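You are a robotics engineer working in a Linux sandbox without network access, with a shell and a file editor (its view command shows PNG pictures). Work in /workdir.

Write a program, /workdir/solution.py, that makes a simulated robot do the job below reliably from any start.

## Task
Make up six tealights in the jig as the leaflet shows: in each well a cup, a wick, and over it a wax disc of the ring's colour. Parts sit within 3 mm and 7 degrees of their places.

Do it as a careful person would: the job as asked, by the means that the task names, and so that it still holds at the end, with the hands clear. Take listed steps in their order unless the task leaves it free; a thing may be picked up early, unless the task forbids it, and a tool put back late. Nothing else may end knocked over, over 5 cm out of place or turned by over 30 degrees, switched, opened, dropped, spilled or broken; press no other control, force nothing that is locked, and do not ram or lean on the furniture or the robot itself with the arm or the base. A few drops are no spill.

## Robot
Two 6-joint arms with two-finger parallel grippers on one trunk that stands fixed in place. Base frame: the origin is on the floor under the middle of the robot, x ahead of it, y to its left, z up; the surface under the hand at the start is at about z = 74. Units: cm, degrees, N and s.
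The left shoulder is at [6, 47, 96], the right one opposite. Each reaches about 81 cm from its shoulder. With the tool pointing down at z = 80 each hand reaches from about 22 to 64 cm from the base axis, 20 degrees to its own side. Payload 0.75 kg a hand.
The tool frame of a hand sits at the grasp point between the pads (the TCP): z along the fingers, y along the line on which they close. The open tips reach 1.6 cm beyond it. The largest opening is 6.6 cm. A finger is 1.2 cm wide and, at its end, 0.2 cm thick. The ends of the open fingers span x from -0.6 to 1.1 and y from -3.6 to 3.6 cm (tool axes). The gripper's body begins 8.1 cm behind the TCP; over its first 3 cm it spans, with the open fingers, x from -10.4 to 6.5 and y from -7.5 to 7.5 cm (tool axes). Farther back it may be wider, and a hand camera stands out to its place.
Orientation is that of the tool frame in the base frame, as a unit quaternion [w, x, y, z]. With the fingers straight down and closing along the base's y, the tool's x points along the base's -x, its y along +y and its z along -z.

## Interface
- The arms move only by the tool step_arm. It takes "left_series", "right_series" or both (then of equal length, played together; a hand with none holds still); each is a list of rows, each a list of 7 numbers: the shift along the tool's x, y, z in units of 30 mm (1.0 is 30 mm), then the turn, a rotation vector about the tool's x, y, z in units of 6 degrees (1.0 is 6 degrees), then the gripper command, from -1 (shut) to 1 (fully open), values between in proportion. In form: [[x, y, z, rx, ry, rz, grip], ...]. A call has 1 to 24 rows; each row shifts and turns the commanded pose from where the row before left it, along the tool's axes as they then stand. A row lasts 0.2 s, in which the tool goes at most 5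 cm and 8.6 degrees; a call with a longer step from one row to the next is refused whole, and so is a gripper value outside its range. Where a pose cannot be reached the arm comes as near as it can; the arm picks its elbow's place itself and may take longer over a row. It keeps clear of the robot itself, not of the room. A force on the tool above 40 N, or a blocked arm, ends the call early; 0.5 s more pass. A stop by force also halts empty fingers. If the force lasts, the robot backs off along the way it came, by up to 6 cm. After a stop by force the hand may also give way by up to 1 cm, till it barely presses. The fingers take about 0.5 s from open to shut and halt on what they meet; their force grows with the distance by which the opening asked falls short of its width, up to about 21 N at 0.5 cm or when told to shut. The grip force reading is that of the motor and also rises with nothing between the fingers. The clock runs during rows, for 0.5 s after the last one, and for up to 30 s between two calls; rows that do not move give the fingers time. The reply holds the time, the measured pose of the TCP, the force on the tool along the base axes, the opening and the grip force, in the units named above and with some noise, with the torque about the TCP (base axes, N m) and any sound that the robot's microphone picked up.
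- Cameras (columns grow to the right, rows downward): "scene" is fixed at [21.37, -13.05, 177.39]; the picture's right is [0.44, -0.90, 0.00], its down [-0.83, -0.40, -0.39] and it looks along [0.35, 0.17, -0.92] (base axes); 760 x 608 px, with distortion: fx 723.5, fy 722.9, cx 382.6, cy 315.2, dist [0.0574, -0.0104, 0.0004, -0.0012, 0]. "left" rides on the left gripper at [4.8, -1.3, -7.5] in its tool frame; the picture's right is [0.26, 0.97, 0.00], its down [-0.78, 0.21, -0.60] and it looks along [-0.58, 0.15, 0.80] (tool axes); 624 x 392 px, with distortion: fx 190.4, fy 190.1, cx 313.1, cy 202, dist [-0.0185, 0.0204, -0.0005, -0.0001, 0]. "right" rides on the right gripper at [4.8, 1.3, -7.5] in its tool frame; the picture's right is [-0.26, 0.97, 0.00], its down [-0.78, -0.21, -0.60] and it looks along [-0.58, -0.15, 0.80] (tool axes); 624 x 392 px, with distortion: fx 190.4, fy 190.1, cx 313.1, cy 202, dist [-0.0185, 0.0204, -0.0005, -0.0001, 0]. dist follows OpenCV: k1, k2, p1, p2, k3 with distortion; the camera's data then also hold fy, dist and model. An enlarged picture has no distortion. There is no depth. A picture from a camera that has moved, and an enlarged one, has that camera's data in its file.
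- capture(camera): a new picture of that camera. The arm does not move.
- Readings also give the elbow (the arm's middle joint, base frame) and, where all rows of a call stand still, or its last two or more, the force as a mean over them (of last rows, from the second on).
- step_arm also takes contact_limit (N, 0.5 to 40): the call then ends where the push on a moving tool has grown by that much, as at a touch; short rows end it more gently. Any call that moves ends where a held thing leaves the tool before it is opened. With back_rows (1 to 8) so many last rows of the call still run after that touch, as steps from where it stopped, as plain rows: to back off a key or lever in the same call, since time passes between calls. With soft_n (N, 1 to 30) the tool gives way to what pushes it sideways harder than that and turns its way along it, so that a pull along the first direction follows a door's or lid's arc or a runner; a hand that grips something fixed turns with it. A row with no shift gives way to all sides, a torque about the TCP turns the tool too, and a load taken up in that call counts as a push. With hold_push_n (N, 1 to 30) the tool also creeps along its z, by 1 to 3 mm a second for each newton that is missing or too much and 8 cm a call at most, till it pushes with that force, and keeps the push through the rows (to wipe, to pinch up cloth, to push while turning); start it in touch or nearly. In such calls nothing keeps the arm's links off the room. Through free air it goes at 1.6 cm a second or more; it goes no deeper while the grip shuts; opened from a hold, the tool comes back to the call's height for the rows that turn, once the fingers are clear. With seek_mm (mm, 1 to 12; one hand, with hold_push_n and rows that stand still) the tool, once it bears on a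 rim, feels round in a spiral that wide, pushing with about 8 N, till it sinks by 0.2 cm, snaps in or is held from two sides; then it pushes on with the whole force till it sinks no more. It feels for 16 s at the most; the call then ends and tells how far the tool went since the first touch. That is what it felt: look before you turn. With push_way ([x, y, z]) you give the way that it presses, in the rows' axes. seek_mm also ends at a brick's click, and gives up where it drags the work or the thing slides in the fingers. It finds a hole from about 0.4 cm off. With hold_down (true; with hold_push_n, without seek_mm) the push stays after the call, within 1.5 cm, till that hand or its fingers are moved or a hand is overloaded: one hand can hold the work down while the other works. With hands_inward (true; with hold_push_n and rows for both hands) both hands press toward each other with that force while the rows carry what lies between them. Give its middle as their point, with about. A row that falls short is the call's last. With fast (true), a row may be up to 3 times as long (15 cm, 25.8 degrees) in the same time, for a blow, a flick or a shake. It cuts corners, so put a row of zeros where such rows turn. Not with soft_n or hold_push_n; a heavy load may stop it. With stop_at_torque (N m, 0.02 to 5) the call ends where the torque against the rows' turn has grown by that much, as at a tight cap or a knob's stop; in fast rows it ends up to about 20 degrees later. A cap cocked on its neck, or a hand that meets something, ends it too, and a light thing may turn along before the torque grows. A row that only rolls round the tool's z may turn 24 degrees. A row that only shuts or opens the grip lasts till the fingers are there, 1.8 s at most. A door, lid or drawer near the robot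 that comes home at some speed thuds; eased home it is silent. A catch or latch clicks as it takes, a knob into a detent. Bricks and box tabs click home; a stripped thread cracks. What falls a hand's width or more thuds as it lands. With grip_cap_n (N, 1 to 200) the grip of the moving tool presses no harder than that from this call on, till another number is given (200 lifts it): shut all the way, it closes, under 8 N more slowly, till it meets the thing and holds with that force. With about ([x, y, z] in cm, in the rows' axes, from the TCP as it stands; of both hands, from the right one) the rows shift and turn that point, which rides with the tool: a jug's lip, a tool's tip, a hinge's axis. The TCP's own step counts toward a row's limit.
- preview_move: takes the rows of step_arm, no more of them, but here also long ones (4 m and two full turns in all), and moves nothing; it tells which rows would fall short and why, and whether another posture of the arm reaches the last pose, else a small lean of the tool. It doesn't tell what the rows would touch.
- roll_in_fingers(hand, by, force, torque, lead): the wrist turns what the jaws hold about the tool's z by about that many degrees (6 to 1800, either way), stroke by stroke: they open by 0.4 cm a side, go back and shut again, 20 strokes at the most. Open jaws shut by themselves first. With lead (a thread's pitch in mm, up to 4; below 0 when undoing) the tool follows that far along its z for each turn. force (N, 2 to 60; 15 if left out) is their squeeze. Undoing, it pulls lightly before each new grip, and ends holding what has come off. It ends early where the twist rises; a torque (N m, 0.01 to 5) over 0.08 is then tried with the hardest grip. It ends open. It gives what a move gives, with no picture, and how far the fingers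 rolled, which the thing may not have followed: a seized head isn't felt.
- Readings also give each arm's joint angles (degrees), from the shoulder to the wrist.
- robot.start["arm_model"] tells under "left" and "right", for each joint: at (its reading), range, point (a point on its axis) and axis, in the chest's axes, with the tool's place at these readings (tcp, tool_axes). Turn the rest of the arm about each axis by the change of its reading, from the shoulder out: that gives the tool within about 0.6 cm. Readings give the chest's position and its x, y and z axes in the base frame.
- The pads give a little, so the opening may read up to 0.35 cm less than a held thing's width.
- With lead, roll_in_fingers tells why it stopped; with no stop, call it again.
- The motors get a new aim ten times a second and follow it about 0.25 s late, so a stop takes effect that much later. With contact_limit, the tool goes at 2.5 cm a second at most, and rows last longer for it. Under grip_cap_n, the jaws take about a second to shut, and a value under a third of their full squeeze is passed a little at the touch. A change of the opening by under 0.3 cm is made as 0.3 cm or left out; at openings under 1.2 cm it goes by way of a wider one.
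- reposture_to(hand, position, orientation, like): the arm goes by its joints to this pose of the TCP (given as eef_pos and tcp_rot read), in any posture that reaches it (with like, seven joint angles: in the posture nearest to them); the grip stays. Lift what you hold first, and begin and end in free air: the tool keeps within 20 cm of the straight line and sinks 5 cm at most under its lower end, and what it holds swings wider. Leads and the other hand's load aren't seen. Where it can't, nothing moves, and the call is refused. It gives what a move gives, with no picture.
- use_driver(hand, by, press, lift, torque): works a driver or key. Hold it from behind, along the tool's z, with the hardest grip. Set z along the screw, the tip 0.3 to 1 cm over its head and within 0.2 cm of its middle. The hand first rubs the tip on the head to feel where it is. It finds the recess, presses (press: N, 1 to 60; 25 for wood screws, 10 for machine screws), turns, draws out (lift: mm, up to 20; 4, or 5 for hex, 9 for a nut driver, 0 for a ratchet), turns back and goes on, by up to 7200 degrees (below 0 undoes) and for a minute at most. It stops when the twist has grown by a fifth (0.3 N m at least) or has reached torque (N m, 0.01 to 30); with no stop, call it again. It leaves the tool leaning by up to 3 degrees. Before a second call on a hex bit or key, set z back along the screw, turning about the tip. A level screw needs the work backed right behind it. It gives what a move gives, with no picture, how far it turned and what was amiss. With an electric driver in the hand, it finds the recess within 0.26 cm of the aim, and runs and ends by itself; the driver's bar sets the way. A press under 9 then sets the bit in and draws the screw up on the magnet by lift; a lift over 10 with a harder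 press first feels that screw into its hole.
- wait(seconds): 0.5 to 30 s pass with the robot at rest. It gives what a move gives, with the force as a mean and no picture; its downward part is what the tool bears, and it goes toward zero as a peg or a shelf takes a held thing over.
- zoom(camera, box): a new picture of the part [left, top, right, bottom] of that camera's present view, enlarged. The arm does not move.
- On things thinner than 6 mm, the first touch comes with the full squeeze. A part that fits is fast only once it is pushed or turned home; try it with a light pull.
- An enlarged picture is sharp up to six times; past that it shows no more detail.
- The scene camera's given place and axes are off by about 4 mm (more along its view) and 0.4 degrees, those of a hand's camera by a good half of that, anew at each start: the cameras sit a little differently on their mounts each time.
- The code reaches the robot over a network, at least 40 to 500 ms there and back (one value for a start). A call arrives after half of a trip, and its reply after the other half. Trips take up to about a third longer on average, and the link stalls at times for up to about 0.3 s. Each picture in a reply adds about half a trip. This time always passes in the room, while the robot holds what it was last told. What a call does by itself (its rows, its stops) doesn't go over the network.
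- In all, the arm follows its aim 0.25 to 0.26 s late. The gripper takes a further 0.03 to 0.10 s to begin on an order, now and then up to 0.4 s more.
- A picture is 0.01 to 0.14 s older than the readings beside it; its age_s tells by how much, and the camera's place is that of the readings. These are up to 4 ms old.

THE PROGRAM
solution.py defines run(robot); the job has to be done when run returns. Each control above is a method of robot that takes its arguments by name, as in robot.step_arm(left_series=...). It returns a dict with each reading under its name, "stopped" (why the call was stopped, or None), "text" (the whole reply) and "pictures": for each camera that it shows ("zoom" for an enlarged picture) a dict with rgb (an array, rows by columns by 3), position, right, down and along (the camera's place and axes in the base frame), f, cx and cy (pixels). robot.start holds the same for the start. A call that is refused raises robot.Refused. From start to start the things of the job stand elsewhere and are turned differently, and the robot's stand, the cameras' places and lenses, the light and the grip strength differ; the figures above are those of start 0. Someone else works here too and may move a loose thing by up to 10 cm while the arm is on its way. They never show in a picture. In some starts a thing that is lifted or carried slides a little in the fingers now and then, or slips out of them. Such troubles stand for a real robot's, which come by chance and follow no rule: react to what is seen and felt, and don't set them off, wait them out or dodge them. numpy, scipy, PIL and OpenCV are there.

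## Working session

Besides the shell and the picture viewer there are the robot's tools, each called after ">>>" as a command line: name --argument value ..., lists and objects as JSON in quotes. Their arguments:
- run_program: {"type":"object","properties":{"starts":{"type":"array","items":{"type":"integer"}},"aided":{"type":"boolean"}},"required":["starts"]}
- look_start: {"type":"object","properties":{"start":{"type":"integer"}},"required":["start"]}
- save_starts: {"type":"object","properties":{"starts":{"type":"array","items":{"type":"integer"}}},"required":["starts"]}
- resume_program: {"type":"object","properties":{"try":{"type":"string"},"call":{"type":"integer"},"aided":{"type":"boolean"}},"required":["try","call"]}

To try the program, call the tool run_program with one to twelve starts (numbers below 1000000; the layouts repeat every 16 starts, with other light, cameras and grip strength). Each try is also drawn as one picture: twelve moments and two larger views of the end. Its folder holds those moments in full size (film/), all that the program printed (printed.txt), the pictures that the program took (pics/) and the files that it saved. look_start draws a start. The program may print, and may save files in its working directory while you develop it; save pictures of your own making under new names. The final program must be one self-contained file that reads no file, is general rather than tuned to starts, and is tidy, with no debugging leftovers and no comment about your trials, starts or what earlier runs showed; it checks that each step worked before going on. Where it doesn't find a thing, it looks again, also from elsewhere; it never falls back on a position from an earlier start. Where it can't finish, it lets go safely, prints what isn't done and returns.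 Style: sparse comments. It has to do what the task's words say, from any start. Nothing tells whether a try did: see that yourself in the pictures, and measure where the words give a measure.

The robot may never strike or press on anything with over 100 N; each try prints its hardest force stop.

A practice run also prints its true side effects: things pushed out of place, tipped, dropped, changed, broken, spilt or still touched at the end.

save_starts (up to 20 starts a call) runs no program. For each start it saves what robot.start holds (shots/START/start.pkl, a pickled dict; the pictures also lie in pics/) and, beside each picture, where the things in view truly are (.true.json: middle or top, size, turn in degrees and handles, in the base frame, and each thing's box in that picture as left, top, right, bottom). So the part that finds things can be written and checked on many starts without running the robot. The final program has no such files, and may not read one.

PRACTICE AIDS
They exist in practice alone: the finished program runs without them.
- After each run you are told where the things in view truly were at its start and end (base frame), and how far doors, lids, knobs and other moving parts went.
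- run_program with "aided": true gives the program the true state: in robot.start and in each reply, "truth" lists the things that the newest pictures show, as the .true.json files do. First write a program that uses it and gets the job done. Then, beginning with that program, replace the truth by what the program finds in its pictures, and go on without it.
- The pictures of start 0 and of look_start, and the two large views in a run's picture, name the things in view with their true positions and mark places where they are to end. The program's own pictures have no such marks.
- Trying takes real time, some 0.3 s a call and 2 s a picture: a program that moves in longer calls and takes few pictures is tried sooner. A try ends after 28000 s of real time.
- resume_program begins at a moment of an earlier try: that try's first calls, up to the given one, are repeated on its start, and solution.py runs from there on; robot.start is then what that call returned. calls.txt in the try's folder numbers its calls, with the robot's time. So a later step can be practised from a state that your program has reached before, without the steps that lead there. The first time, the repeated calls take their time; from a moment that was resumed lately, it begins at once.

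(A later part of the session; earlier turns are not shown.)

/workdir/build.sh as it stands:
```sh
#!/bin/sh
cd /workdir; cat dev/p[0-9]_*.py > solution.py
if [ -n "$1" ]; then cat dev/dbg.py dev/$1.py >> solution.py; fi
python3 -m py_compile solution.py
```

```bash
cd /workdir && cat dev/p5_plan.py dev/e14.py; diff -u /tmp/dev_039/p7_do.py dev/p7_do.py | head -200
```

```text
# ---------------------------------------------------------------- the table

def lattice(*ranges):
    return np.array(list(product(*(np.linspace(a, b, int(abs(b - a) / 1.3) + 1) for a, b in ranges))))


def finger_points():
    share = np.linspace(0, 1, 10)[:, None, None] ** 1.6
    rings = np.concatenate([TIP + share * (FINGER[1] - TIP), np.linspace(FINGER[1], FINGER[2], 3)[1:]])
    between = [rings[:, :2] + share * (rings[:, 2:] - rings[:, :2]) for share in (0, 0.33, 0.67, 1)]
    return np.reshape(between, (-1, 3))


TIP = FINGER[0]
FINGER_POINTS = finger_points()
BODY_POINTS = np.vstack([lattice((-4, 4), (-7.5, 7.5), (-8.1, -8.1)), lattice((-10.4, -4), (-3, 3), (-8.1, -8.1)),
                         lattice((-14, -14), (-3, 3), (-13, -13)), lattice((5, 6.4), (-2.7, 2.7), (-7.2, -7.2))])


class Table:
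    """A height map of the table, its two mats and whatever else stands on it."""
    PITCH, CORNER, CELLS = 0.2, np.array([14.0, -62.0]), (380, 620)
    MAT, MAT_TOP = np.array([13.0, 11.0]), TABLE + 0.9

    def __init__(self, view, jig):
        self.jig = jig
        self.points = np.dstack([self.CORNER + np.indices(self.CELLS).transpose(1, 2, 0) * self.PITCH,
                                 np.full(self.CELLS, self.MAT_TOP)])
        x, y = self.points[..., 0], self.points[..., 1]
        photo = cv2.GaussianBlur(view.colour(self.points), (0, 0), 1) + 1
        seen = view.shows(self.points) & (x > 30) & (x < 82) & ~self.inside(jig.p, jig.R, jig.HALF + 2)
        bare = np.median(photo[seen & (x < 38) & (abs(y) < 40)], axis=0)
        dark = np.where(photo.sum(-1) < 0.5 * bare.sum(), 1, -1).astype(np.float32) * seen
        self.floor = np.full(self.CELLS, TABLE)
        for _ in range(2):
            p, R, _ = align(self.mat_outline, *self.find_mat(dark), [view], (0.8, 0.5, 0.3), [1, 1, 1e5, 1e8, 1e8, 1])
            self.floor[self.inside(p, R, self.MAT)], dark[self.inside(p, R, self.MAT)] = self.MAT_TOP, -1
            seen &= ~self.inside(p, R, self.MAT + 1)
        tint = norm(photo / photo.sum(-1, keepdims=True) - bare / bare.sum(), axis=-1)
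        other = cv2.morphologyEx(((tint > 0.018) & seen).astype(np.uint8), cv2.MORPH_CLOSE, np.ones((5, 5)))
        other = cv2.morphologyEx(other, cv2.MORPH_OPEN, np.ones((25, 25))) * (x > 38)
        depth = cv2.distanceTransform(other, cv2.DIST_L2, 3) * self.PITCH
        # Behind the mats the leaflet leans back; other large things are taken for trays.
        self.back = x[self.floor > TABLE].max() + 3.5
        self.fixed = np.maximum.reduce([self.floor, TABLE + 1.7 * (x - self.back),
                                        TABLE + other * (x < self.back) * np.clip(2.2 + 0.6 * depth, 3, 7)])
        self.fixed[x < 18.5] = TABLE + 13  # the robot itself
        self.near = self.far = self.fixed
        self.sure = cv2.erode(self.floor, np.ones((5, 5)))
        self.off_mat = self.distances(self.floor == TABLE)

    def inside(self, p, R, half):
        return (abs((self.points - p) @ R[:, :2]) < half).all(-1)

    def find_mat(self, dark):
        small, best = np.ascontiguousarray(dark[::2, ::2]), (-np.inf,)
        offsets = (np.indices((101, 101)).transpose(1, 2, 0) - 50) * 2 * self.PITCH
        for yaw in rad(np.arange(-90, 90, 3)):
            beyond = (abs(offsets @ about(2, yaw)[:2, :2]) - self.MAT).max(-1)
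            score = cv2.filter2D(small, -1, 2.0 * (beyond < 0) - (beyond < 2), borderType=cv2.BORDER_CONSTANT)
            i, j = np.unravel_index(score.argmax(), score.shape)
            best = max(best, (score[i, j], yaw, 2 * i, 2 * j))
        return self.points[best[2:]], about(2, best[1])

    def mat_outline(self, p, R, view):
        sides, t = heading(np.arange(4) * np.pi / 2)[:, None], np.linspace(-0.95, 0.95, 30)[:, None]
        tangents = np.cross(UP, sides) + 0 * t
        points = p + ((sides + t * tangents) * np.r_[self.MAT, 0]).reshape(-1, 3) @ R.T
        seen = view.shows(points)
        return points[seen], (tangents.reshape(-1, 3) @ R.T)[seen], np.ones(seen.sum())

    def cell(self, points):
        index = np.clip(np.round((points[..., :2] - self.CORNER) / self.PITCH), 0, np.subtract(self.CELLS, 1))
        return tuple(np.moveaxis(index.astype(int), -1, 0))

    def ground(self, points):
        """The height of what a part at these points surely rests on."""
        local = ((points - self.jig.p) @ self.jig.R)[..., :2]
        in_well = norm(local[..., None, :] - Jig.WELLS[:, :2], axis=-1).min(-1) < 2.3
        on_jig = (abs(local) < Jig.HALF - 0.4).all(-1)
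        return np.where(on_jig, Jig.TOP - Jig.DEPTH * in_well, self.sure[self.cell(points)])

    def on_mat(self, part):
        return self.sure[self.cell(part.middle)] > TABLE

    def may_hold(self, p):
        """Whether a part can have got to this point."""
        near = self.off_mat[self.cell(p)] < 15 or norm(p - self.jig.p) < 25
        return near and self.fixed[self.cell(p)] < TABLE + 3.4

    def oddness(self, part):
        """How unlikely it is that a part lies like this: it leans only where the ground has a step."""
        lean = abs(angle_between(RESTING[part.shape], UP) - part.tilt).min()
        propped = np.ptp(self.ground(part.middle + 2.3 * cone((90, 16)))) > 0 and lean > 10
        return 0.2 * max(abs(self.hover(part)) - 0.3, 0) + (0.03 if propped else 0.15) * min(lean / 2, 1)

    def hover(self, part):
        points = part.surface()
        return (points[:, 2] - self.ground(points)).min()

    def rest(self, part, eye):
        """Slide the part along the line of sight till it lies on the ground."""
        ray = unit(part.middle - eye)
        for _ in range(2):
            part = replace(part, p=part.p - ray * self.hover(part) / ray[2])
        return part

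    def heights(self, parts, with_jig=True):
        heights = self.fixed.copy()
        if with_jig:
            heights[self.inside(self.jig.p, self.jig.R, Jig.HALF)] = Jig.TOP
        for part in parts:
            points = part.surface()
            np.maximum.at(heights, self.cell(points), points[:, 2])
        return heights

    def distances(self, free):
        return cv2.distanceTransform(free.astype(np.uint8), cv2.DIST_L2, 5) * self.PITCH

    def gaps(self, heights):
        """Distance from each cell to the nearest thing on the table or to its front edge."""
        return self.distances((heights <= TABLE) & (self.points[..., 0] > 20))

    def beware(self, heights):
        self.near, self.far = cv2.dilate(heights, np.ones((3, 3))) + 0.12, cv2.dilate(heights, np.ones((9, 9))) + 0.5

    def room(self, p, R, openings):
        """How far the hand stays above the heights to beware of, at each of these poses."""
        fingers = np.vstack([(FINGER_POINTS + [0, w / 2, 0]) * [1, side, 1] for w in openings for side in (-1, 1)])
        gaps = []
        for points, heights in ((fingers, self.near), (BODY_POINTS, self.far)):
            points = p[:, None] + points @ np.swapaxes(R, 1, 2)
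            gaps.append((points[..., 2] - heights[self.cell(points)]).min(1))
        return np.minimum(*gaps)


# ---------------------------------------------------------------- planning

SQUEEZE = 8  # newtons
SPARE = 1.3  # how much wider than a part the fingers come and go


def strain(arm, p, R):
    """How awkward these tool poses are; infinite where out of reach. A stretched arm holds its aim badly."""
    cost, tilt = np.full(len(p), np.inf), angle_between(R[..., 2], -UP)
    near = tilt < 66
    near[near] = arm.chain.margin(arm.chain.joints(p[near], R[near])) > -10 if near.any() else False
    if near.any():
        q = arm.solve(p[near] + np.array([[UP * 0], [UP * 4]]), np.stack([R[near]] * 2))
        margin, (_, _, elbow, forearm, _, roll) = arm.chain.margin(q).min(0), q[0].T
        cost[near] = np.where(margin > 0, 3 / (abs(margin) + 1.5) + 0.4 * (forearm ** 2 + roll ** 2)
                              + 0.35 / np.tan(np.clip(-elbow, 0.3, np.pi / 2)) ** 2 + (tilt[near] / 45) ** 2, np.inf)
    return cost


def leans(arm, p, most=54):
    """Tool orientations at this point that lean every way, with the hand camera toward the shoulder."""
    bearing = about(2, arm.chain.joints(p, TOOL_DOWN)[0])
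    return bearing @ swing(UP, cone((0.01, 1), *((tilt, 16) for tilt in range(6, most + 1, 6)))) @ TOOL_DOWN


def cup_holds(R, lean):
    outline = np.linspace([FINGER[1, 0], TIP[0], TIP[2]], [TIP[0], TIP[2], FINGER[1, 2]], 80).reshape(-1, 3) @ R.T
    for overlap, side in product((0.5, 0.65, 0.8), (-1, 1)):
        rim = outline[:, 2].min() + overlap
        sunk = outline[outline[:, 2] < rim, 0]
        if abs(lean) < 61 and np.ptp(sunk) < 2.4:
            p = [-(sunk.min() + sunk.max()) / 2, side * CUP.pinch, CUP.height - rim]
            yield p, (lean / 25) ** 2 + 4 * (0.8 - overlap) + 3 * max(np.ptp(sunk) - 1.9, 0)


def wick_holds(R, lean):
    helpless = 4 * (lean > 85) + 4 * (lean > 95) + 8 * (lean < -70)  # the hand could not stand it up
    for height, (aside, depth) in product((1.1, 1.4, 1.8, 2.3), ((0.1, 0.45), (0.1, 0.3), (0.35, 0.16), (-0.3, 0.16))):
        p = height * UP - R @ [aside, 0, 1.6 - depth]
        foot = (np.linspace([-0.75, 0, 0.1], [0.75, 0, 0.1], 7) - p) @ R
        if not np.any((foot[:, 2] < 1.75) & (abs(foot[:, 0] - 0.15) < 1.25 - 0.22 * foot[:, 2])):
            shallow = 6 * (0.45 - depth) * np.sin(rad(lean)) ** 2 + 5 * abs(aside - 0.15)
            yield p, (lean / 35) ** 2 + 2.3 - height + shallow + helpless


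def disc_holds(R, lean):
    slant = min(abs(lean), 180 - abs(lean))
    if slant > 55:
        yield DISC.height / 2 * UP - 1.25 * R[:, 2], (lean / 25) ** 2
        return
    corner = TIP[-1 if R[2, 0] * R[2, 2] > 0 else 0, 0]
    touch = np.sign(corner) * 0.4 * min(slant / 25, 1)
    for level in (0.2, 0.35, 0.5, 0.65):
        overlap = DISC.height - level - abs(corner - touch) * np.sin(rad(slant))
        if overlap > 0.3:
            height = DISC.height - overlap if abs(lean) < 90 else overlap
            shallow = 10 * max(0.62 - overlap, 0) + 3 * abs(level - 0.5)
            yield height * UP - R @ [touch, 0, 1.6], (lean / 25) ** 2 + shallow


def holds(ways, width):
    """Ways to hold a part: tool poses in its frame, closing along its y, each with its drawback and width."""
    leaning = [(about(1, -rad(lean)) @ TOOL_DOWN, lean) for lean in np.arange(-150, 151, 7.5)]
    return [(p, R, cost, width) for R, lean in leaning for p, cost in ways(R, lean)]


def foot_holds():
    """A lying wick can also be taken across its foot or by the foot's faces, if only to be laid down elsewhere."""
    for aside in (-0.2, 0.1, 0.35):
        for R in about(1, rad(np.arange(90, 271, 7.5))) @ TOOL_DOWN:
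            yield -R @ [aside, 0, 1.28], R, 19 + 5 * abs(aside - 0.1), 1.45
        for side, askew in product((-1, 1), (0, 15, 30)):
            R = about(0, side * rad(90 - askew))
            yield [0, 0.55 * side, 0] - R @ [aside, 0, 1.33], R, 20 + 5 * abs(aside - 0.1) + (askew / 15) ** 2, 0.1


HOLDS = {shape: [np.array(column) for column in zip(*rows)] for shape, rows in (
    (CUP, holds(cup_holds, 0.1)), (WICK, holds(wick_holds, 0.1) + list(foot_holds())), (DISC, holds(disc_holds, 3.3)))}


def grasps(arm, table, part, slack):
    """Every hold turned round the part's axis, as tool poses with their costs."""
    p, R, _, widths = HOLDS[part.shape]
    spins = upright(part.axis) @ about(2, rad(np.arange(0, 360, 10 if part.tilt > 10 else 15)))
    p, R = part.p + p @ np.swapaxes(spins, 1, 2), spins[:, None] @ R
    cost = strain(arm, p.reshape(-1, 3), R.reshape(-1, 3, 3)).reshape(p.shape[:2])
    for width in set(widths):
        fit = np.isfinite(cost) & (widths == width)
        room = table.room(p[fit], R[fit], (width, width + SPARE))
        cramped = 0.6 * np.exp(-np.maximum(room, 0) / 0.3) - 60 * np.minimum(room, 0)
        cost[fit] += np.where(room > -slack, cramped, np.inf)
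    return p, R, cost


def deliveries(held, goal, like, tilt):
    """Tool poses that give the held part the goal's pose, but for a tilt that spares the wrist."""
    R = swing(like @ held.axis, goal.axis) @ like
    R = turn(unit(np.cross(R[:, 2], -UP)) * rad(tilt)) @ R
    R = turn(rad(np.arange(0, 360, 10))[:, None] * goal.axis) @ R
    return goal.p - R @ held.p, R


def unlike(R, like):
    """A cost for turning away from an orientation chosen before."""
    return 0 if like is None else 1.5 * np.sqrt(np.maximum(3 - (R * like).sum((-1, -2)), 0))


def centred(held):
    """The pose that a part takes between the closed fingers."""
    if held.shape is WICK and abs(held.axis[1]) > 0.7:
        return replace(held, p=held.p * [1, 0, 1], R=upright(unit(held.axis * [0, 1, 0])))
    middle, R = held.middle, upright(unit(held.axis * [1, 0, 1]))
    middle[1] = np.sign(middle[1]) * held.shape.pinch
    return replace(held, p=middle - R[:, 2] * held.shape.height / 2, R=R)


def locate(held, views):
    """Where a part is between the fingers, from views in the tool frame. It can only have slid or swung there."""
    axes = about(1, rad(np.arange(-24, 25, 6))) @ held.axis
    across = unit(np.cross(held.p - views[0].position, [0, 1, 0]))
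    guesses = [replace(held, p=held.p + slide * across) for slide in (0, -0.2, 0.2, -0.4, 0.4)]
    guesses += [centred(guess) for view in views for guess in match(held.shape, axes, [view], held.middle, 0.8, 3)]
    fits = [refine(guess, views, (0.14, 0.14, 0.1, 0.07, 0.06), (100, 400, 100, 3000, 300, 3000)) for guess in guesses]
    best = max(fits, key=lambda fit: fit.score - 0.08 * norm(fit.middle - held.middle)
               - 0.004 * angle_between(fit.axis, held.axis))
    return replace(best, colour=held.colour)


def xy(z):
    return np.stack([z.real, z.imag], -1)


def slides(centre, yaw, contacts, ways, steps):
    """Where the jig goes, step by step, under a fingertip; plane vectors are complex numbers."""
    path, ways, gyration = [], ways * np.exp(1j * yaw) * Jig.STEP, Jig.GYRATION ** 2
    for _ in range(steps):
        lever = contacts * np.exp(1j * yaw)
        shift = (gyration * ways + lever * (ways * lever.conj()).real) / (gyration + abs(lever) ** 2)
        centre, yaw = centre + shift, yaw + (shift * lever.conj()).imag / gyration
        path.append((centre, yaw))
    return tuple(np.stack(column, -1) for column in zip(*path))


def handles(wells):
    """Where and which way a fingertip can push the jig: on its sides, and in the given wells."""
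    rows = [(complex(*Jig.WELLS[well, :2]) + 2 * way, way, True)
            for well in wells for way in np.exp(1j * np.arange(16) * np.pi / 8)]
    for side, share, slant in product(range(4), np.linspace(-0.8, 0.8, 9), rad([-18, 0, 18])):
        out, half = 1j ** side, np.roll(Jig.HALF, side)
        rows.append((out * (half[0] + 1j * share * half[1]), -out * np.exp(1j * slant), False))
    return tuple(np.array(column) for column in zip(*rows))


def next_stroke(table, heights, shoulder, goal, remaining, wells):
    """The first stroke (point, way, length, in a well) of a cheap series that slides the jig to the goal, if any."""
    gaps, finger_room = table.gaps(heights), table.distances(heights <= Table.MAT_TOP)
    contacts, ways, hooked = handles(wells)
    rim = [[x, y] for x, y in product(np.linspace(-1, 1, 21), np.linspace(-1, 1, 15)) if max(abs(x), abs(y)) == 1]
    rim, lengths = np.array(rim) * Jig.HALF @ [1, 1j], Jig.STEP * np.arange(1, 9)
    centre, yaw, cost, first = np.array([[complex(*table.jig.p[:2])]]), np.array([[table.jig.yaw]]), np.zeros(1), None
    left = remaining(centre - goal[0], wrap(yaw - goal[1])).item()
    urgency, plans = max(4 / left, 1), []
    for _ in range(6):
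        point, way = centre + contacts * np.exp(1j * yaw), ways * np.exp(1j * yaw)
        out = (point[..., None] + way[..., None] * lengths) - complex(*shoulder[:2])
        reach = np.maximum(abs(out), abs(point - complex(*shoulder[:2]))[..., None])
        outward = (way[..., None] * out.conj()).real / abs(out)
        ramp = np.maximum(-outward, 0) * np.maximum(reach - np.where(hooked, 55, 47)[:, None], 0)
        cramped = finger_room[table.cell(xy(point - way))][..., None] < 1.2
        blocked = (reach > 69) | np.where(hooked[:, None], outward > 0.3, cramped)
        by_trunk = np.maximum(25.5 - np.minimum(out.real + shoulder[0], point.real[..., None]), 0)
        centres, yaws = slides(centre, yaw, contacts, ways, len(lengths))
        gap = gaps[table.cell(xy(centres[..., None] + rim * np.exp(1j * yaws)[..., None]))].min(-1)
        total = cost[:, None, None] + 1 + (np.maximum(reach - 55, 0) / 12) ** 2 + (ramp / 8) ** 2 + 100 * blocked \
            + 2 * by_trunk ** 2 + np.cumsum(2 * np.maximum(0.7 + 0.12 * lengths - gap, 0) ** 2, -1)
        outlook = total + urgency * remaining(centres - goal[0], wrap(yaws - goal[1]))
        order = np.argsort(outlook, axis=None)[:400]
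        spots = np.round(np.c_[xy(centres.flat[order]), 12 * yaws.flat[order]])
        picked = np.unravel_index(order[np.sort(np.unique(spots, axis=0, return_index=True)[1])[:14]], outlook.shape)
        first = np.c_[picked[1], picked[2]] if first is None else first[picked[0]]
        centre, yaw, cost = centres[picked][:, None], yaws[picked][:, None], total[picked]
        rests = outlook[picked] - cost
        plans += [(price + 2 * rest, *stroke) for price, rest, stroke in zip(cost, rests, first)
                  if rest < 0.8 * urgency * left and price < 100]
    if not plans:
        return None
    _, handle, length = min(plans)
    point, way = (table.jig.R[:, :2] @ xy(z[handle]) for z in (contacts, ways))
    return table.jig.p + point, unit(way * [1, 1, 0]), lengths[length], hooked[handle]
def run(robot):
  try:
    job=Job(robot); trace()
    job.do()
    keep('end',v=job.scene.look(job.jig.bounds(1)))
    summary(job)
  finally: dump()
--- /tmp/dev_039/p7_do.py	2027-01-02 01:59:24.170140682 +0000
+++ dev/p7_do.py	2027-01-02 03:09:46.994580159 +0000
@@ -12,16 +12,19 @@
     def shove(self, arm, goal, tolerance, twist):
         """Slide the jig with a fingertip till it is at the goal (place, yaw) within the tolerances."""
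         def remaining(offset, turned):
-            return np.maximum(abs(offset) - tolerance / 2, 0) / 3.5 + np.maximum(deg(abs(turned)) - twist / 2, 0) / 12
+            far = np.maximum(abs(offset) - tolerance / 2, 0)
+            return far / 3.5 + np.maximum(deg(abs(turned)) - twist / 2 - 1.5 * far, 0) / 12
 
         self.use(arm)
         goal = complex(*goal[0][:2]), goal[1]
         for _ in range(18):
             if abs(complex(*self.jig.p[:2]) - goal[0]) < tolerance and deg(abs(wrap(self.jig.yaw - goal[1]))) < twist:
                 return
-            gaps = self.table.gaps(self.table.heights(self.loose, with_jig=False))
-            point, way, length, hooked = next_stroke(self.table, gaps, arm.chain.shoulder, goal, remaining,
-                                                     self.lacking(CUP))
+            heights = self.table.heights(self.loose, with_jig=False)
+            stroke = next_stroke(self.table, heights, arm.chain.shoulder, goal, remaining, self.lacking(CUP))
+            if stroke is None:
+                return
+            point, way, length, hooked = stroke
             self.stroke(arm, point, way, length, hooked)
             self.jig.p = self.jig.p + 0.7 * length * way
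             self.follow_jig(arm)
@@ -30,9 +33,10 @@
     def stroke(self, arm, point, way, length, hooked):
         """One push or pull. A pull makes the soft arm rise, so it bears down as the load comes on."""
         R = leans(arm, point)
-        tips = np.vstack([TIP, TIP * [1, -1, 1]]) @ np.swapaxes(R, 1, 2)
+        tips, sides = (np.vstack([x, x * [1, -1, 1]]) @ np.swapaxes(R, 1, 2) for x in (TIP, FINGER_POINTS))
         offset = -tips.mean(1) * [1, 1, 0] - (tips[..., 2].min(1) + (0.55 if hooked else 0.9))[:, None] * UP
-        lead = ((tips + offset[:, None]) @ way).max(1)[:, None] * way
+        sides = sides + offset[:, None]
+        lead = np.where(sides[..., 2] < 0.1, sides @ way, 0).max(1)[:, None] * way
         start, end = point + offset - (2 * way if hooked else lead + 0.6 * way), point + offset - lead + length * way
         self.table.beware(self.table.heights(self.loose + self.placed, with_jig=False))
         cost = sum(strain(arm, p, R) - 40 * np.minimum(self.table.room(p, R, [0]), 0) for p in (start, end + 1.5 * way))
@@ -115,7 +119,7 @@
             view = arm.look(cube(self.held.carried(*arm.pose()).middle, 2.2))
             views.append(view.relative(*view.tool))
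         held = locate(self.held, views)
-        if held.score < 0.27 or abs(arm.width - self.width) > 0.6:
+        if held.score < (0.38 if held.shape is CUP else 0.27) or abs(arm.width - self.width) > 0.6:
             raise Lost(f'the {held.shape.name} is not in the fingers as it was')
         self.held = held
 
@@ -324,7 +328,9 @@
         return norm(self.jig.p - self.home[0]) < 2.5 and deg(abs(wrap(self.jig.yaw - self.home[1]))) < 14
 
     def put_jig_back(self):
-        self.shove(self.nearest_arm(self.home[0]), self.home, 1.5, 8)
+        for arm in sorted(self.arms, key=lambda arm: norm(self.home[0] - arm.chain.shoulder)):
+            if arm.sightings and not self.jig_is_home():
+                self.shove(arm, self.home, 1.5, 8)
         self.audit()
 
     def do(self):
```

```bash
cd /workdir && ./build.sh e14 && cat dev/p7_do.py
```

```text
class Job(Bench):
    """The handling."""
    WORK = np.array([33.0, 0.0, Jig.TOP])  # where both arms reach all wells from above

    def __init__(self, robot):
        super().__init__(robot)
        self.troubles = Lost, Stopped, robot.Refused
        self.home, self.held, self.width, self.tried, self.visits = None, None, 0, [], [0] * len(Jig.WELLS)

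    def shove(self, arm, goal, tolerance, twist):
        """Slide the jig with a fingertip till it is at the goal (place, yaw) within the tolerances."""
        def remaining(offset, turned):
            far = np.maximum(abs(offset) - tolerance / 2, 0)
            return far / 3.5 + np.maximum(deg(abs(turned)) - twist / 2 - 1.5 * far, 0) / 12

        self.use(arm)
        goal = complex(*goal[0][:2]), goal[1]
        for _ in range(18):
            if abs(complex(*self.jig.p[:2]) - goal[0]) < tolerance and deg(abs(wrap(self.jig.yaw - goal[1]))) < twist:
                return
            heights = self.table.heights(self.loose, with_jig=False)
            stroke = next_stroke(self.table, heights, arm.chain.shoulder, goal, remaining, self.lacking(CUP))
            if stroke is None:
                return
            point, way, length, hooked = stroke
            self.stroke(arm, point, way, length, hooked)
            self.jig.p = self.jig.p + 0.7 * length * way
            self.follow_jig(arm)
        raise Lost('the jig does not slide into place')

    def stroke(self, arm, point, way, length, hooked):
        """One push or pull. A pull makes the soft arm rise, so it bears down as the load comes on."""
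        R = leans(arm, point)
        tips, sides = (np.vstack([x, x * [1, -1, 1]]) @ np.swapaxes(R, 1, 2) for x in (TIP, FINGER_POINTS))
        offset = -tips.mean(1) * [1, 1, 0] - (tips[..., 2].min(1) + (0.55 if hooked else 0.9))[:, None] * UP
        sides = sides + offset[:, None]
        lead = np.where(sides[..., 2] < 0.1, sides @ way, 0).max(1)[:, None] * way
        start, end = point + offset - (2 * way if hooked else lead + 0.6 * way), point + offset - lead + length * way
        self.table.beware(self.table.heights(self.loose + self.placed, with_jig=False))
        cost = sum(strain(arm, p, R) - 40 * np.minimum(self.table.room(p, R, [0]), 0) for p in (start, end + 1.5 * way))
        k = np.argmin(cost + (np.maximum((0 if hooked else 0.3) - R[..., 2] @ way, 0) / 0.2) ** 2)
        start, end, R, arm.opening = start[k], end[k], R[k], 0.0
        arm.travel(start + 4 * UP, R, 82)
        arm.move(start, R, 1.2, learn=False)
        against = max(way @ unit((arm.chain.shoulder - point) * [1, 1, 0]), 0)
        press = (2.5 * against + 0.3 * hooked) * UP
        try:
            aim = end + (0.8 + 2 * against) * way - press
            arm.move([start + way, start + (1 + 2 * against) * way - press, aim], R, 0.6, learn=False)
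            short = (end - arm.pose()[0]) @ way
            if short > 0.4:
                arm.move(aim + min(short, 1.5) * way, R, 0.6, learn=False)
        except Stopped:
            pass
        back = arm.pose()[0] - 0.5 * way
        arm.move([back, back + 4.5 * UP], R, learn=False)

    def follow_jig(self, arm):
        arm.opening = OPEN
        arm.travel(*self.lookout(arm, self.jig.p, 10), 82)
        sight = self.sight_jig(arm, 5, 35)
        if sight:
            self.jig.place(*sight[:2])
        else:
            self.find_jig()
            self.use(arm)

    def over(self, p):
        return np.r_[p[:2], max(p[2] + 2.5, self.HOVER)]

    def choose_grasp(self, arm, part, well, like):
        """The best tool pose on the part, by preference one that can also seat it, and the width there."""
        shape, seat = part.shape, self.seat(part.shape, well)
        self.beware(well)
        onward = grasps(arm, self.table, replace(seat, p=seat.p + (shape.drop - 0.05) * UP), 0)[2].min(0)
        self.beware(shift=np.clip(self.table.hover(part), -0.3, 0.3) - 0.1 * (part.tilt > 60))
        p, R, cost = grasps(arm, self.table, part, 0.7)
        cost += HOLDS[shape][2] + np.minimum(onward, 7) + unlike(R, like)
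        best = np.unravel_index(cost.argmin(), cost.shape)
        if np.isinf(cost[best]):
            self.loose.append(part)
            self.doubted.append(part.middle)
            raise Lost(f'no room to grip the {shape.name}')
        return p[best], R[best], HOLDS[shape][3][best[1]]

    def pick(self, arm, part, well):
        """Take the part up, unless a close look shows that it sits in a well already."""
        self.use(arm)
        self.beware()
        (above, looking), like = self.lookout(arm, part.middle, 6), None
        for _ in range(4):
            part = self.examine(arm, part, above, looking)
            if part is None:
                return
            p, R, self.width = self.choose_grasp(arm, part, well, like)
            if unlike(R, looking) < 0.6:
                break
            above, looking, like = self.over(p), R, R
        self.reach_down(arm, p, R, self.width)
        self.held = centred(replace(part, in_cup=False).relative(*arm.pose()))
        arm.fingers(0, SQUEEZE)
        arm.move([p + unit(UP - R[2, 1] * R[:, 1]), self.over(p)], R, 1.2)
        self.inspect(arm, self.over(p), R)

    def reach_down(self, arm, p, R, width):
        arm.opening, way = width + SPARE, unit(UP - R[2, 1] * R[:, 1])
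        arm.travel(self.over(p), R, self.HOVER)
        arm.move(p + 1.8 * way, R, 1.2)
        arm.move(p + 0.4 * way, R, 0.8)
        arm.settle(p, 0.1, 0.06, 6, keep_pressing=True)

    def inspect(self, arm, p, R):
        """Go to the pose, and see where the part is in the fingers against two backgrounds."""
        views = []
        for point in (arm.within_reach(p + 1.6 * (R[:, 0] + arm.outward * R[:, 1]) * [1, 1, 0], R), p):
            self.go(arm, point, R)
            view = arm.look(cube(self.held.carried(*arm.pose()).middle, 2.2))
            views.append(view.relative(*view.tool))
        held = locate(self.held, views)
        if held.score < (0.38 if held.shape is CUP else 0.27) or abs(arm.width - self.width) > 0.6:
            raise Lost(f'the {held.shape.name} is not in the fingers as it was')
        self.held = held

    def choose_delivery(self, arm, goal, drop, like=None, tilt=0):
        """Tool poses that bring the held part to the goal, or as near over it as the hand has room, with costs."""
        held = self.held
        p, R = deliveries(held, goal, arm.pose()[1] if like is None else like, tilt)
        if tilt:
            p = p + (goal.p[2] - held.carried(p[0], R[0]).surface()[:, 2].min()) * UP
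        lift = np.maximum(-self.table.room(p, R, (self.width, self.width + SPARE)), 0)
        return p + lift[:, None] * UP, R, np.where(lift < drop, strain(arm, p, R) + 4 * lift + unlike(R, like), np.inf)

    def release(self, arm, R):
        """Let go, and look where the part has come to rest."""
        part, p, self.held = self.held.carried(*arm.pose()), arm.pose()[0], None
        self.latest = part.p
        arm.fingers(self.width + SPARE)
        arm.move([p + UP, self.over(p)], R, 1.2)
        part = self.table.rest(part, part.middle + UP)
        try:
            part = self.examine(arm, part, self.over(p), R)
        except self.troubles:
            self.loose.append(replace(part, score=0.3))
            raise
        if part:
            self.loose.append(part)

    def examine(self, arm, part, p, R):
        """Look at a part from both sides; gives it as it lies, or nothing if it is now counted as placed."""
        well = self.well_under(part)
        for attempt in range(3):
            views = self.look_twice(arm, part, p, R)
            if self.claim(part, views):
                return None
            part = self.identify(part, views)
            if attempt == 2 or part.shape is not DISC or well is None or WICK not in self.stacks[well]:
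                return part
            offset = part.middle - self.seat(DISC, well).middle
            if norm(offset[:2]) > 0.6 or offset[2] > 1.7 or part.tilt > 35:
                return part
            self.centre_disc(arm, well, unit((offset - part.axis) * [1, 1, 0]))

    def centre_disc(self, arm, well, way):
        """Close the fingers along that way on a disc that hangs on the rim of its cup, so that it drops in."""
        seat = self.seat(DISC, well)
        self.beware(well)
        p, R, cost = grasps(arm, self.table, replace(seat, p=seat.p + UP), 0)
        cost += HOLDS[DISC][2] - 5 * abs(R[..., 1] @ way)
        best = np.unravel_index(cost.argmin(), cost.shape)
        if np.isfinite(cost[best]):
            width = HOLDS[DISC][3][best[1]]
            self.reach_down(arm, p[best], R[best], width)
            arm.fingers(0, SQUEEZE)
            arm.fingers(width + SPARE)
            arm.move(self.over(p[best]), R[best], 1.2)

    def set_aside(self, arm):
        """Stand the part on a free spot within easy reach, or else lay it there so that the next grip can."""
        held, gaps, points = self.held, self.table.gaps(self.table.heights(self.loose)), self.table.points
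        reach = norm(points[..., :2] - arm.chain.shoulder[:2], axis=-1)
        merit = np.minimum(gaps, 9) - 0.5 * abs(reach - 42) - 0.3 * abs(norm(points - self.jig.p, axis=-1) - 25)
        for place in self.tried:
            merit -= 5 * (norm((points - place)[..., :2], axis=-1) < 5)
        spot = Part(held.shape, np.r_[points.reshape(-1, 3)[merit.argmax(), :2], TABLE + 0.1], np.eye(3))
        self.tried.append(spot.p)
        self.beware()
        for tilt in (0, 8, 16, 24, 32, 45, 60, 75, 90, 100):
            p, R, cost = self.choose_delivery(arm, spot, 0.15, tilt=tilt)
            if tilt > 40 and held.shape is WICK:
                for k in np.flatnonzero(np.isfinite(cost))[::2]:
                    axis = unit(R[k] @ held.axis * [1, 1, 0]) * 0.98 - 0.19 * UP
                    lying = Part(WICK, spot.p + 0.65 * UP, upright(axis))
                    cost[k] += min((grasps(arm, self.table, lying, 0.1)[2] + HOLDS[WICK][2]).min(), 50) - 100
            if np.isfinite(cost.min()):
                break
        else:
            raise Lost(f'no way to set the {held.shape.name} down')
        p, R = p[cost.argmin()], R[cost.argmin()]
        arm.travel(self.over(p), R)
        arm.move(p + 0.4 * UP, R, 0.5)
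        arm.settle(p, 0.3, 0.08, 4)
        self.tried = []
        self.release(arm, R)

    def check_jig(self, arm, well):
        """Look at the jig past the held part."""
        part = self.held.carried(*arm.pose())
        view = arm.look(cube(self.jig.wells[well], np.array([6, 6, 0])))
        p, R, quality = self.fit_jig(view, self.jig.p, self.jig.R, [part], stiffness=(1, 1, 1, 1e7, 1e7, 3e4))
        if quality < 0.25:
            raise Lost('the jig has been moved')
        self.jig.place(p, R)

    def wick_tip(self, well, views):
        views = [view.without(self.held.carried(*view.tool).surface(), 0.1) for view in views]
        wick = self.stacks[well].pop(WICK).carried(self.jig.p, self.jig.R)
        if not self.claim(wick, views):
            self.loose.append(wick)
            raise Lost('the wick no longer stands in its place')
        wick = self.stacks[well][WICK].carried(self.jig.p, self.jig.R)
        return wick.p + WICK.height * wick.axis

    def insert(self, arm, well):
        """Seat the held part in the well or, where this grip does not allow it, set it down for another."""
        shape, R = self.held.shape, None
        for stage in range(2):
            self.beware(well)
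            seat = self.seat(shape, well)
            p, R, cost = self.choose_delivery(arm, seat, shape.drop + 0.1 * stage, R)
            if np.isinf(cost.min()):
                return self.set_aside(arm)
            p, R = p[cost.argmin()], R[cost.argmin()]
            if stage:
                break
            above = p + (self.HOVER + 0.2 - self.held.carried(p, R).p[2] - 1.4 * (shape is not DISC)) * UP
            views = []
            for side in (4, -4) * (shape is DISC):
                self.go(arm, arm.within_reach(above + (side * R[:, 1] - R[:, 0]) * [1, 1, 0], R), R)
                views.append(arm.look(cube(seat.p + 1.5 * UP, 2)))
            self.inspect(arm, above, R)
            self.check_jig(arm, well)
        end = self.held.carried(p, R).p
        if shape is CUP:
            stations = [(seat.p + (Jig.DEPTH + 0.25) * UP, 0.06, 0.15, 10), (end + 0.03 * UP, 0.12, 0.1, 3)]
        elif shape is WICK:
            end[2] = max(end[2], seat.p[2] + 0.2)
            stations = [(seat.p + 1.8 * UP, 0.3, 0.5, 3), (end, 0.05, 0.08, 12)]
        else:
            tip = self.wick_tip(well, views)
            stations = [(tip + 0.25 * UP, 0.05, 0.12, 16), (tip - 0.6 * UP, 0.3, 0.5, 3),
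                        (seat.p + (CUP.height - shape.seat + 0.2) * UP, 0.05, 0.12, 12), (end, 0.12, 0.08, 3)]
        self.visits[well] += 1
        for point, *precision in stations:
            arm.move(point - R @ self.held.p, R, 0.5)
            arm.settle(point, *precision, point=self.held.p)
            R = arm.pose()[1]
        self.release(arm, R)

    def transfer(self, shape):
        """Take the nearest part of this kind one step nearer to its well."""
        def effort(task):
            part, well = task
            shoulder = self.nearest_arm(part.p).chain.shoulder
            blocked = any(norm(other.middle - self.jig.wells[well]) < 4.2 for other in self.loose if other is not part)
            return norm(part.p - shoulder) + 0.1 * norm(self.jig.wells[well] - shoulder) + 200 * blocked \
                + 30 * (self.doubts(part.middle) + self.visits[well]) + 100 * max(0.6 - part.score, 0)

        if not self.wanted(shape) or self.missing(shape) and shape not in self.searched_in_vain:
            self.search(shape)
        part, well = min(self.wanted(shape), key=effort)
        arm, self.latest = self.nearest_arm(part.p), part.p
        self.loose.remove(part)
        self.pick(arm, part, well)
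        if self.held:
            self.insert(arm, well)

    def get_clear(self):
        """After a mishap, lift the hand and set down what it may still hold."""
        arm = self.busy
        if arm:
            p, R = arm.pose()
            self.latest = p
            arm.move(self.over(p), R, 1.2, learn=False)
            if self.held and arm.width > self.width - 1:
                self.set_aside(arm)
            self.held = None

    def persist(self, step, done, patience):
        """Repeat a step till the work is done, taking stock anew after each mishap."""
        shaken, best, idle = False, 0, 0
        while not done() and idle < patience:
            try:
                if shaken:
                    self.get_clear()
                    self.survey()
                shaken = False
                step()
            except self.troubles as trouble:
                print(trouble)
                shaken = True
                if 'left the tool' in str(trouble):
                    self.held = None
            best, idle = max(best, len(self.placed)), 0 if len(self.placed) > best else idle + 1
        return done()

    def begin(self):
        for arm in self.arms:
            arm.come_round()
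            arm.park()
        self.survey()
        self.home, self.latest = (self.jig.p, self.jig.yaw), self.jig.p

    def advance(self):
        if norm(self.jig.p - self.WORK) > 4:
            arm = self.nearest_arm(self.jig.p)
            if not arm.sightings:
                self.calibrate(arm, 4)
            self.shove(arm, (self.WORK, self.home[1]), 2.6, 20)
        for arm in self.arms:
            if len(arm.sightings) < 7:
                self.find_jig()
                self.calibrate(arm, 10)
        self.transfer(next(shape for shape in SHAPES if self.lacking(shape)))

    def jig_is_home(self):
        return norm(self.jig.p - self.home[0]) < 2.5 and deg(abs(wrap(self.jig.yaw - self.home[1]))) < 14

    def put_jig_back(self):
        for arm in sorted(self.arms, key=lambda arm: norm(self.home[0] - arm.chain.shoulder)):
            if arm.sightings and not self.jig_is_home():
                self.shove(arm, self.home, 1.5, 8)
        self.audit()

    def do(self):
        if not self.persist(self.begin, lambda: self.home is not None, 3):
            print('Not done: nothing is made up, as the jig was not found.')
            return
        for _ in range(2):
            finished = self.persist(self.advance, lambda: not self.lacking(DISC) or self.searched_in_vain[3:], 20)
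            self.persist(self.get_clear, lambda: self.held is None, 3)
            self.persist(self.put_jig_back, self.jig_is_home, 4)
            if not finished or not self.lacking(DISC):
                break
        if not self.jig_is_home():
            print('Not done: the jig is not back in its place.')
        self.persist(lambda: self.use(None), lambda: self.busy is None, 3)
        for shape in SHAPES:
            if self.lacking(shape):
                print(f'Not done: {len(self.lacking(shape))} of the wells lack their {shape.name}.')


def run(robot):
    Job(robot).do()
```

>>> run_program --starts '[60,67,52,69,54,58,46,45,47,57]'

```text
start 60: the program ran to its end; ended at 1502 s after 939 calls; force stops 0; side effects: none; picture: runs/041_start60/film.png
truly, at the start (base frame, cm): tealight jig middle [48.7, 5.0, 75.1], turned 9.0 degrees; tealight cup middle [47.9, 35.6, 75.6], turned 82.0 degrees; wick middle [62.0, 20.8, 76.6], turned -32.0 degrees; cream wax disc middle [67.6, -13.9, 75.5], turned -17.0 degrees; tealight cup middle [46.9, 28.7, 75.6], turned 82.0 degrees; wick middle [53.6, 34.2, 76.6], turned 117.0 degrees; red wax disc middle [47.0, -11.2, 75.5], turned 177.0 degrees; tealight cup middle [40.9, 16.9, 75.2], turned 90.0 degrees; wick middle [54.9, 40.9, 74.4], turned 138.0 degrees; green wax disc middle [46.3, -32.0, 75.5], turned 77.0 degrees; tealight cup middle [68.8, 32.1, 75.3], turned 100.0 degrees; wick middle [65.8, -20.3, 76.6], turned 32.0 degrees; red wax disc middle [67.7, -32.1, 75.1], turned 125.0 degrees; tealight cup middle [45.7, 20.2, 75.6], turned 154.0 degrees; wick middle [62.1, -26.8, 76.6], turned 178.0 degrees; green wax disc middle [61.2, -15.4, 75.5], turned -64.0 degrees
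truly, at the end (base frame, cm): tealight jig middle [47.7, 5.1, 75.1], turned 17.0 degrees; tealight cup middle [40.4, 6.3, 76.3], turned 46.0 degrees; wick middle [46.7, 8.2, 77.4], turned -76.0 degrees; cream wax disc middle [53.0, 10.1, 76.3], turned 70.0 degrees; tealight cup middle [46.7, 8.2, 76.3], turned 47.0 degrees; wick middle [40.4, 6.2, 77.4], turned 111.0 degrees; red wax disc middle [48.6, 1.9, 76.3], turned -163.0 degrees; tealight cup middle [42.3, 0.0, 76.3], turned 39.0 degrees; wick middle [53.0, 10.1, 77.4], turned 56.0 degrees; green wax disc middle [54.9, 3.9, 76.3], turned 112.0 degrees; tealight cup middle [55.0, 3.8, 76.3], turned 91.0 degrees; wick middle [54.9, 3.9, 77.4], turned 66.0 degrees; red wax disc middle [40.4, 6.2, 76.3], turned -128.0 degrees; tealight cup middle [53.1, 10.1, 76.3], turned 138.0 degrees; wick middle [48.6, 1.9, 77.4], turned -136.0 degrees; green wax disc middle [46.7, 8.1, 76.3], turned -22.0 degrees
[-0.   -0.03 -0.04]
 371  1441 stroke [25.87  6.39 76.2 ] [ 0.47 -0.88] 3.00 False from [33.1   0.66 76.2 ] 10.08
 372  1459 stroke [25.36 -6.73 76.19] [0.82 0.57] 6.00 False from [34.31 -1.12 76.19] 16.98
 373  1476 stroke [28.23 -2.08 76.22] [0.95 0.3 ] 6.00 False from [37.96  0.97 76.22] 17.42
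 374  1494 stroke [33.28 -1.08 76.22] [0.78 0.62] 6.00 False from [42.82  2.52 76.22] 20.67
                                                                                                                                                                                                                                                                                                                                                                                                                                                                                                                                                                                                                                                                                                                                                                                                                                                                                                                                                                                                                                                                                                                                                                                                                                                                                                                                                                                                                                                                                                                                                                                                                                                                                                                                                                                                                                                                                                                                                                                                                                                                                
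t 1501 placed 18 events: 89 the cup is not in the fingers as it was; 91 no cup there; 202 SA; 279 SA; 352 SA

start 67: the program ran to its end; ended at 1971 s after 1067 calls; force stops 0; side effects: none; picture: runs/041_start67/film.png
truly, at the start (base frame, cm): tealight jig middle [56.7, -4.0, 75.1], turned 180.0 degrees; tealight cup middle [45.8, 30.9, 75.6], turned -90.0 degrees; wick middle [65.8, 37.2, 74.4], turned -148.0 degrees; cream wax disc middle [58.2, -20.0, 75.5], turned 164.0 degrees; tealight cup middle [41.5, 12.0, 75.3], turned -83.0 degrees; wick middle [66.8, 10.8, 74.4], turned -146.0 degrees; red wax disc middle [49.0, -21.1, 75.5], turned -92.0 degrees; tealight cup middle [62.0, 12.4, 75.4], turned 71.0 degrees; wick middle [60.1, 34.2, 76.6], turned 172.0 degrees; green wax disc middle [55.5, -31.1, 75.5], turned -100.0 degrees; tealight cup middle [55.7, 32.2, 75.6], turned 10.0 degrees; wick middle [59.7, -28.6, 76.6], turned 174.0 degrees; red wax disc middle [63.1, -34.2, 75.5], turned -113.0 degrees; tealight cup middle [66.7, 28.0, 75.6], turned 53.0 degrees; wick middle [66.1, -39.1, 76.6], turned 109.0 degrees; green wax disc middle [66.9, -17.3, 75.3], turned 14.0 degrees
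truly, at the end (base frame, cm): tealight jig middle [56.4, -4.4, 75.1], turned 174.0 degrees; tealight cup middle [50.1, -0.6, 76.3], turned -125.0 degrees; wick middle [56.6, -1.2, 77.4], turned -164.0 degrees; cream wax disc middle [63.2, -1.9, 76.3], turned -171.0 degrees; tealight cup middle [56.7, -1.2, 76.3], turned -62.0 degrees; wick middle [62.6, -8.5, 77.4], turned -7.0 degrees; red wax disc middle [56.6, -1.2, 76.3], turned -61.0 degrees; tealight cup middle [62.6, -8.4, 76.3], turned 8.0 degrees; wick middle [50.1, -0.6, 77.4], turned 125.0 degrees; green wax disc middle [55.9, -7.8, 76.3], turned -67.0 degrees; tealight cup middle [49.5, -7.1, 76.3], turned -32.0 degrees; wick middle [49.5, -7.1, 77.4], turned -113.0 degrees; red wax disc middle [62.6, -8.4, 76.3], turned -70.0 degrees; tealight cup middle [56.0, -7.8, 76.3], turned -4.0 degrees; wick middle [56.0, -7.8, 77.4], turned 168.0 degrees; green wax disc middle [50.1, -0.6, 76.3], turned 121.0 degrees
 from [34.74  2.14 76.2 ] -21.89
 377  1904 stroke [29.06  3.43 76.22] [ 0.91 -0.41] 6.00 False from [38.93  0.51 76.22] -24.19
 378  1923 stroke [34.   -0.07 76.19] [ 0.92 -0.4 ] 6.00 False from [44.45 -1.62 76.19] -23.59
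 379  1942 stroke [39.41 -2.16 76.2 ] [ 0.78 -0.63] 5.25 False from [49.92 -3.19 76.2 ] -20.75
 380  1960 stroke [42.14 -7.36 76.21] [ 0.85 -0.53] 4.50 False from [53.38 -4.53 76.21] -14.33
                                                                                                                                                                                                                                                                                                                                                                                                                                                                                                                                                                                                                                                                                                                                                                                                                                                                                                                                                                                                                                                                                                                                                                                                                                                                                                                                                                                                                                                                                                                                                                                                                                                                                                                                                                                                                                                                                                                                                                                                                                                                                
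t 1969 placed 18 events: 137 the left hand is held up; 140 SA; 210 SA; 248 SA; 260 SA

start 52: the program ran to its end; ended at 2839 s after 1141 calls; force stops 0; side effects: none; picture: runs/041_start52/film.png
truly, at the start (base frame, cm): tealight jig middle [46.2, -2.8, 75.1], turned -2.0 degrees; tealight cup middle [48.0, 40.9, 75.4], turned 144.0 degrees; wick middle [68.6, 37.9, 75.7], turned 162.0 degrees; cream wax disc middle [54.7, -23.3, 75.5], turned -88.0 degrees; tealight cup middle [47.3, 29.0, 75.6], turned 90.0 degrees; wick middle [62.8, 16.6, 75.7], turned 167.0 degrees; red wax disc middle [46.2, -17.4, 75.5], turned -167.0 degrees; tealight cup middle [47.3, 22.0, 75.6], turned 90.0 degrees; wick middle [59.3, 34.1, 76.6], turned 164.0 degrees; green wax disc middle [58.7, -30.1, 75.5], turned 114.0 degrees; tealight cup middle [64.2, 34.3, 75.6], turned 73.0 degrees; wick middle [62.5, -25.6, 76.6], turned -175.0 degrees; red wax disc middle [67.3, -32.4, 75.5], turned -131.0 degrees; tealight cup middle [60.0, 28.1, 75.6], turned -16.0 degrees; wick middle [48.7, -29.6, 76.6], turned -155.0 degrees; green wax disc middle [52.6, -14.8, 75.5], turned 112.0 degrees
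truly, at the end (base frame, cm): tealight jig middle [44.9, -3.0, 75.1], turned -9.0 degrees; tealight cup middle [38.8, 1.3, 76.3], turned 33.0 degrees; wick middle [45.2, 0.3, 77.4], turned 105.0 degrees; cream wax disc middle [54.2, -23.6, 75.5], turned -88.0 degrees; tealight cup middle [37.8, -5.2, 76.3], turned 52.0 degrees; wick middle [51.8, -0.7, 77.4], turned 149.0 degrees; red wax disc middle [45.6, -17.8, 75.5], turned -167.0 degrees; tealight cup middle [45.3, 0.2, 76.3], turned 63.0 degrees; wick middle [38.7, 1.3, 77.4], turned 137.0 degrees; green wax disc middle [58.2, -30.5, 75.5], turned 114.0 degrees; tealight cup middle [50.8, -7.2, 76.3], turned 17.0 degrees; wick middle [44.2, -6.3, 77.4], turned -142.0 degrees; red wax disc middle [66.8, -32.7, 75.5], turned -131.0 degrees; tealight cup middle [51.8, -0.8, 76.3], turned -52.0 degrees; wick middle [37.7, -5.2, 77.4], turned -128.0 degrees; green wax disc middle [52.0, -15.2, 75.5], turned 113.0 degrees
 [29.1   1.08 76.21] [ 0.84 -0.54] 6.00 False from [39.31 -0.21 76.21] -14.87
Not done: 1 of the wells lack their wick.
Not done: 6 of the wells lack their disc.
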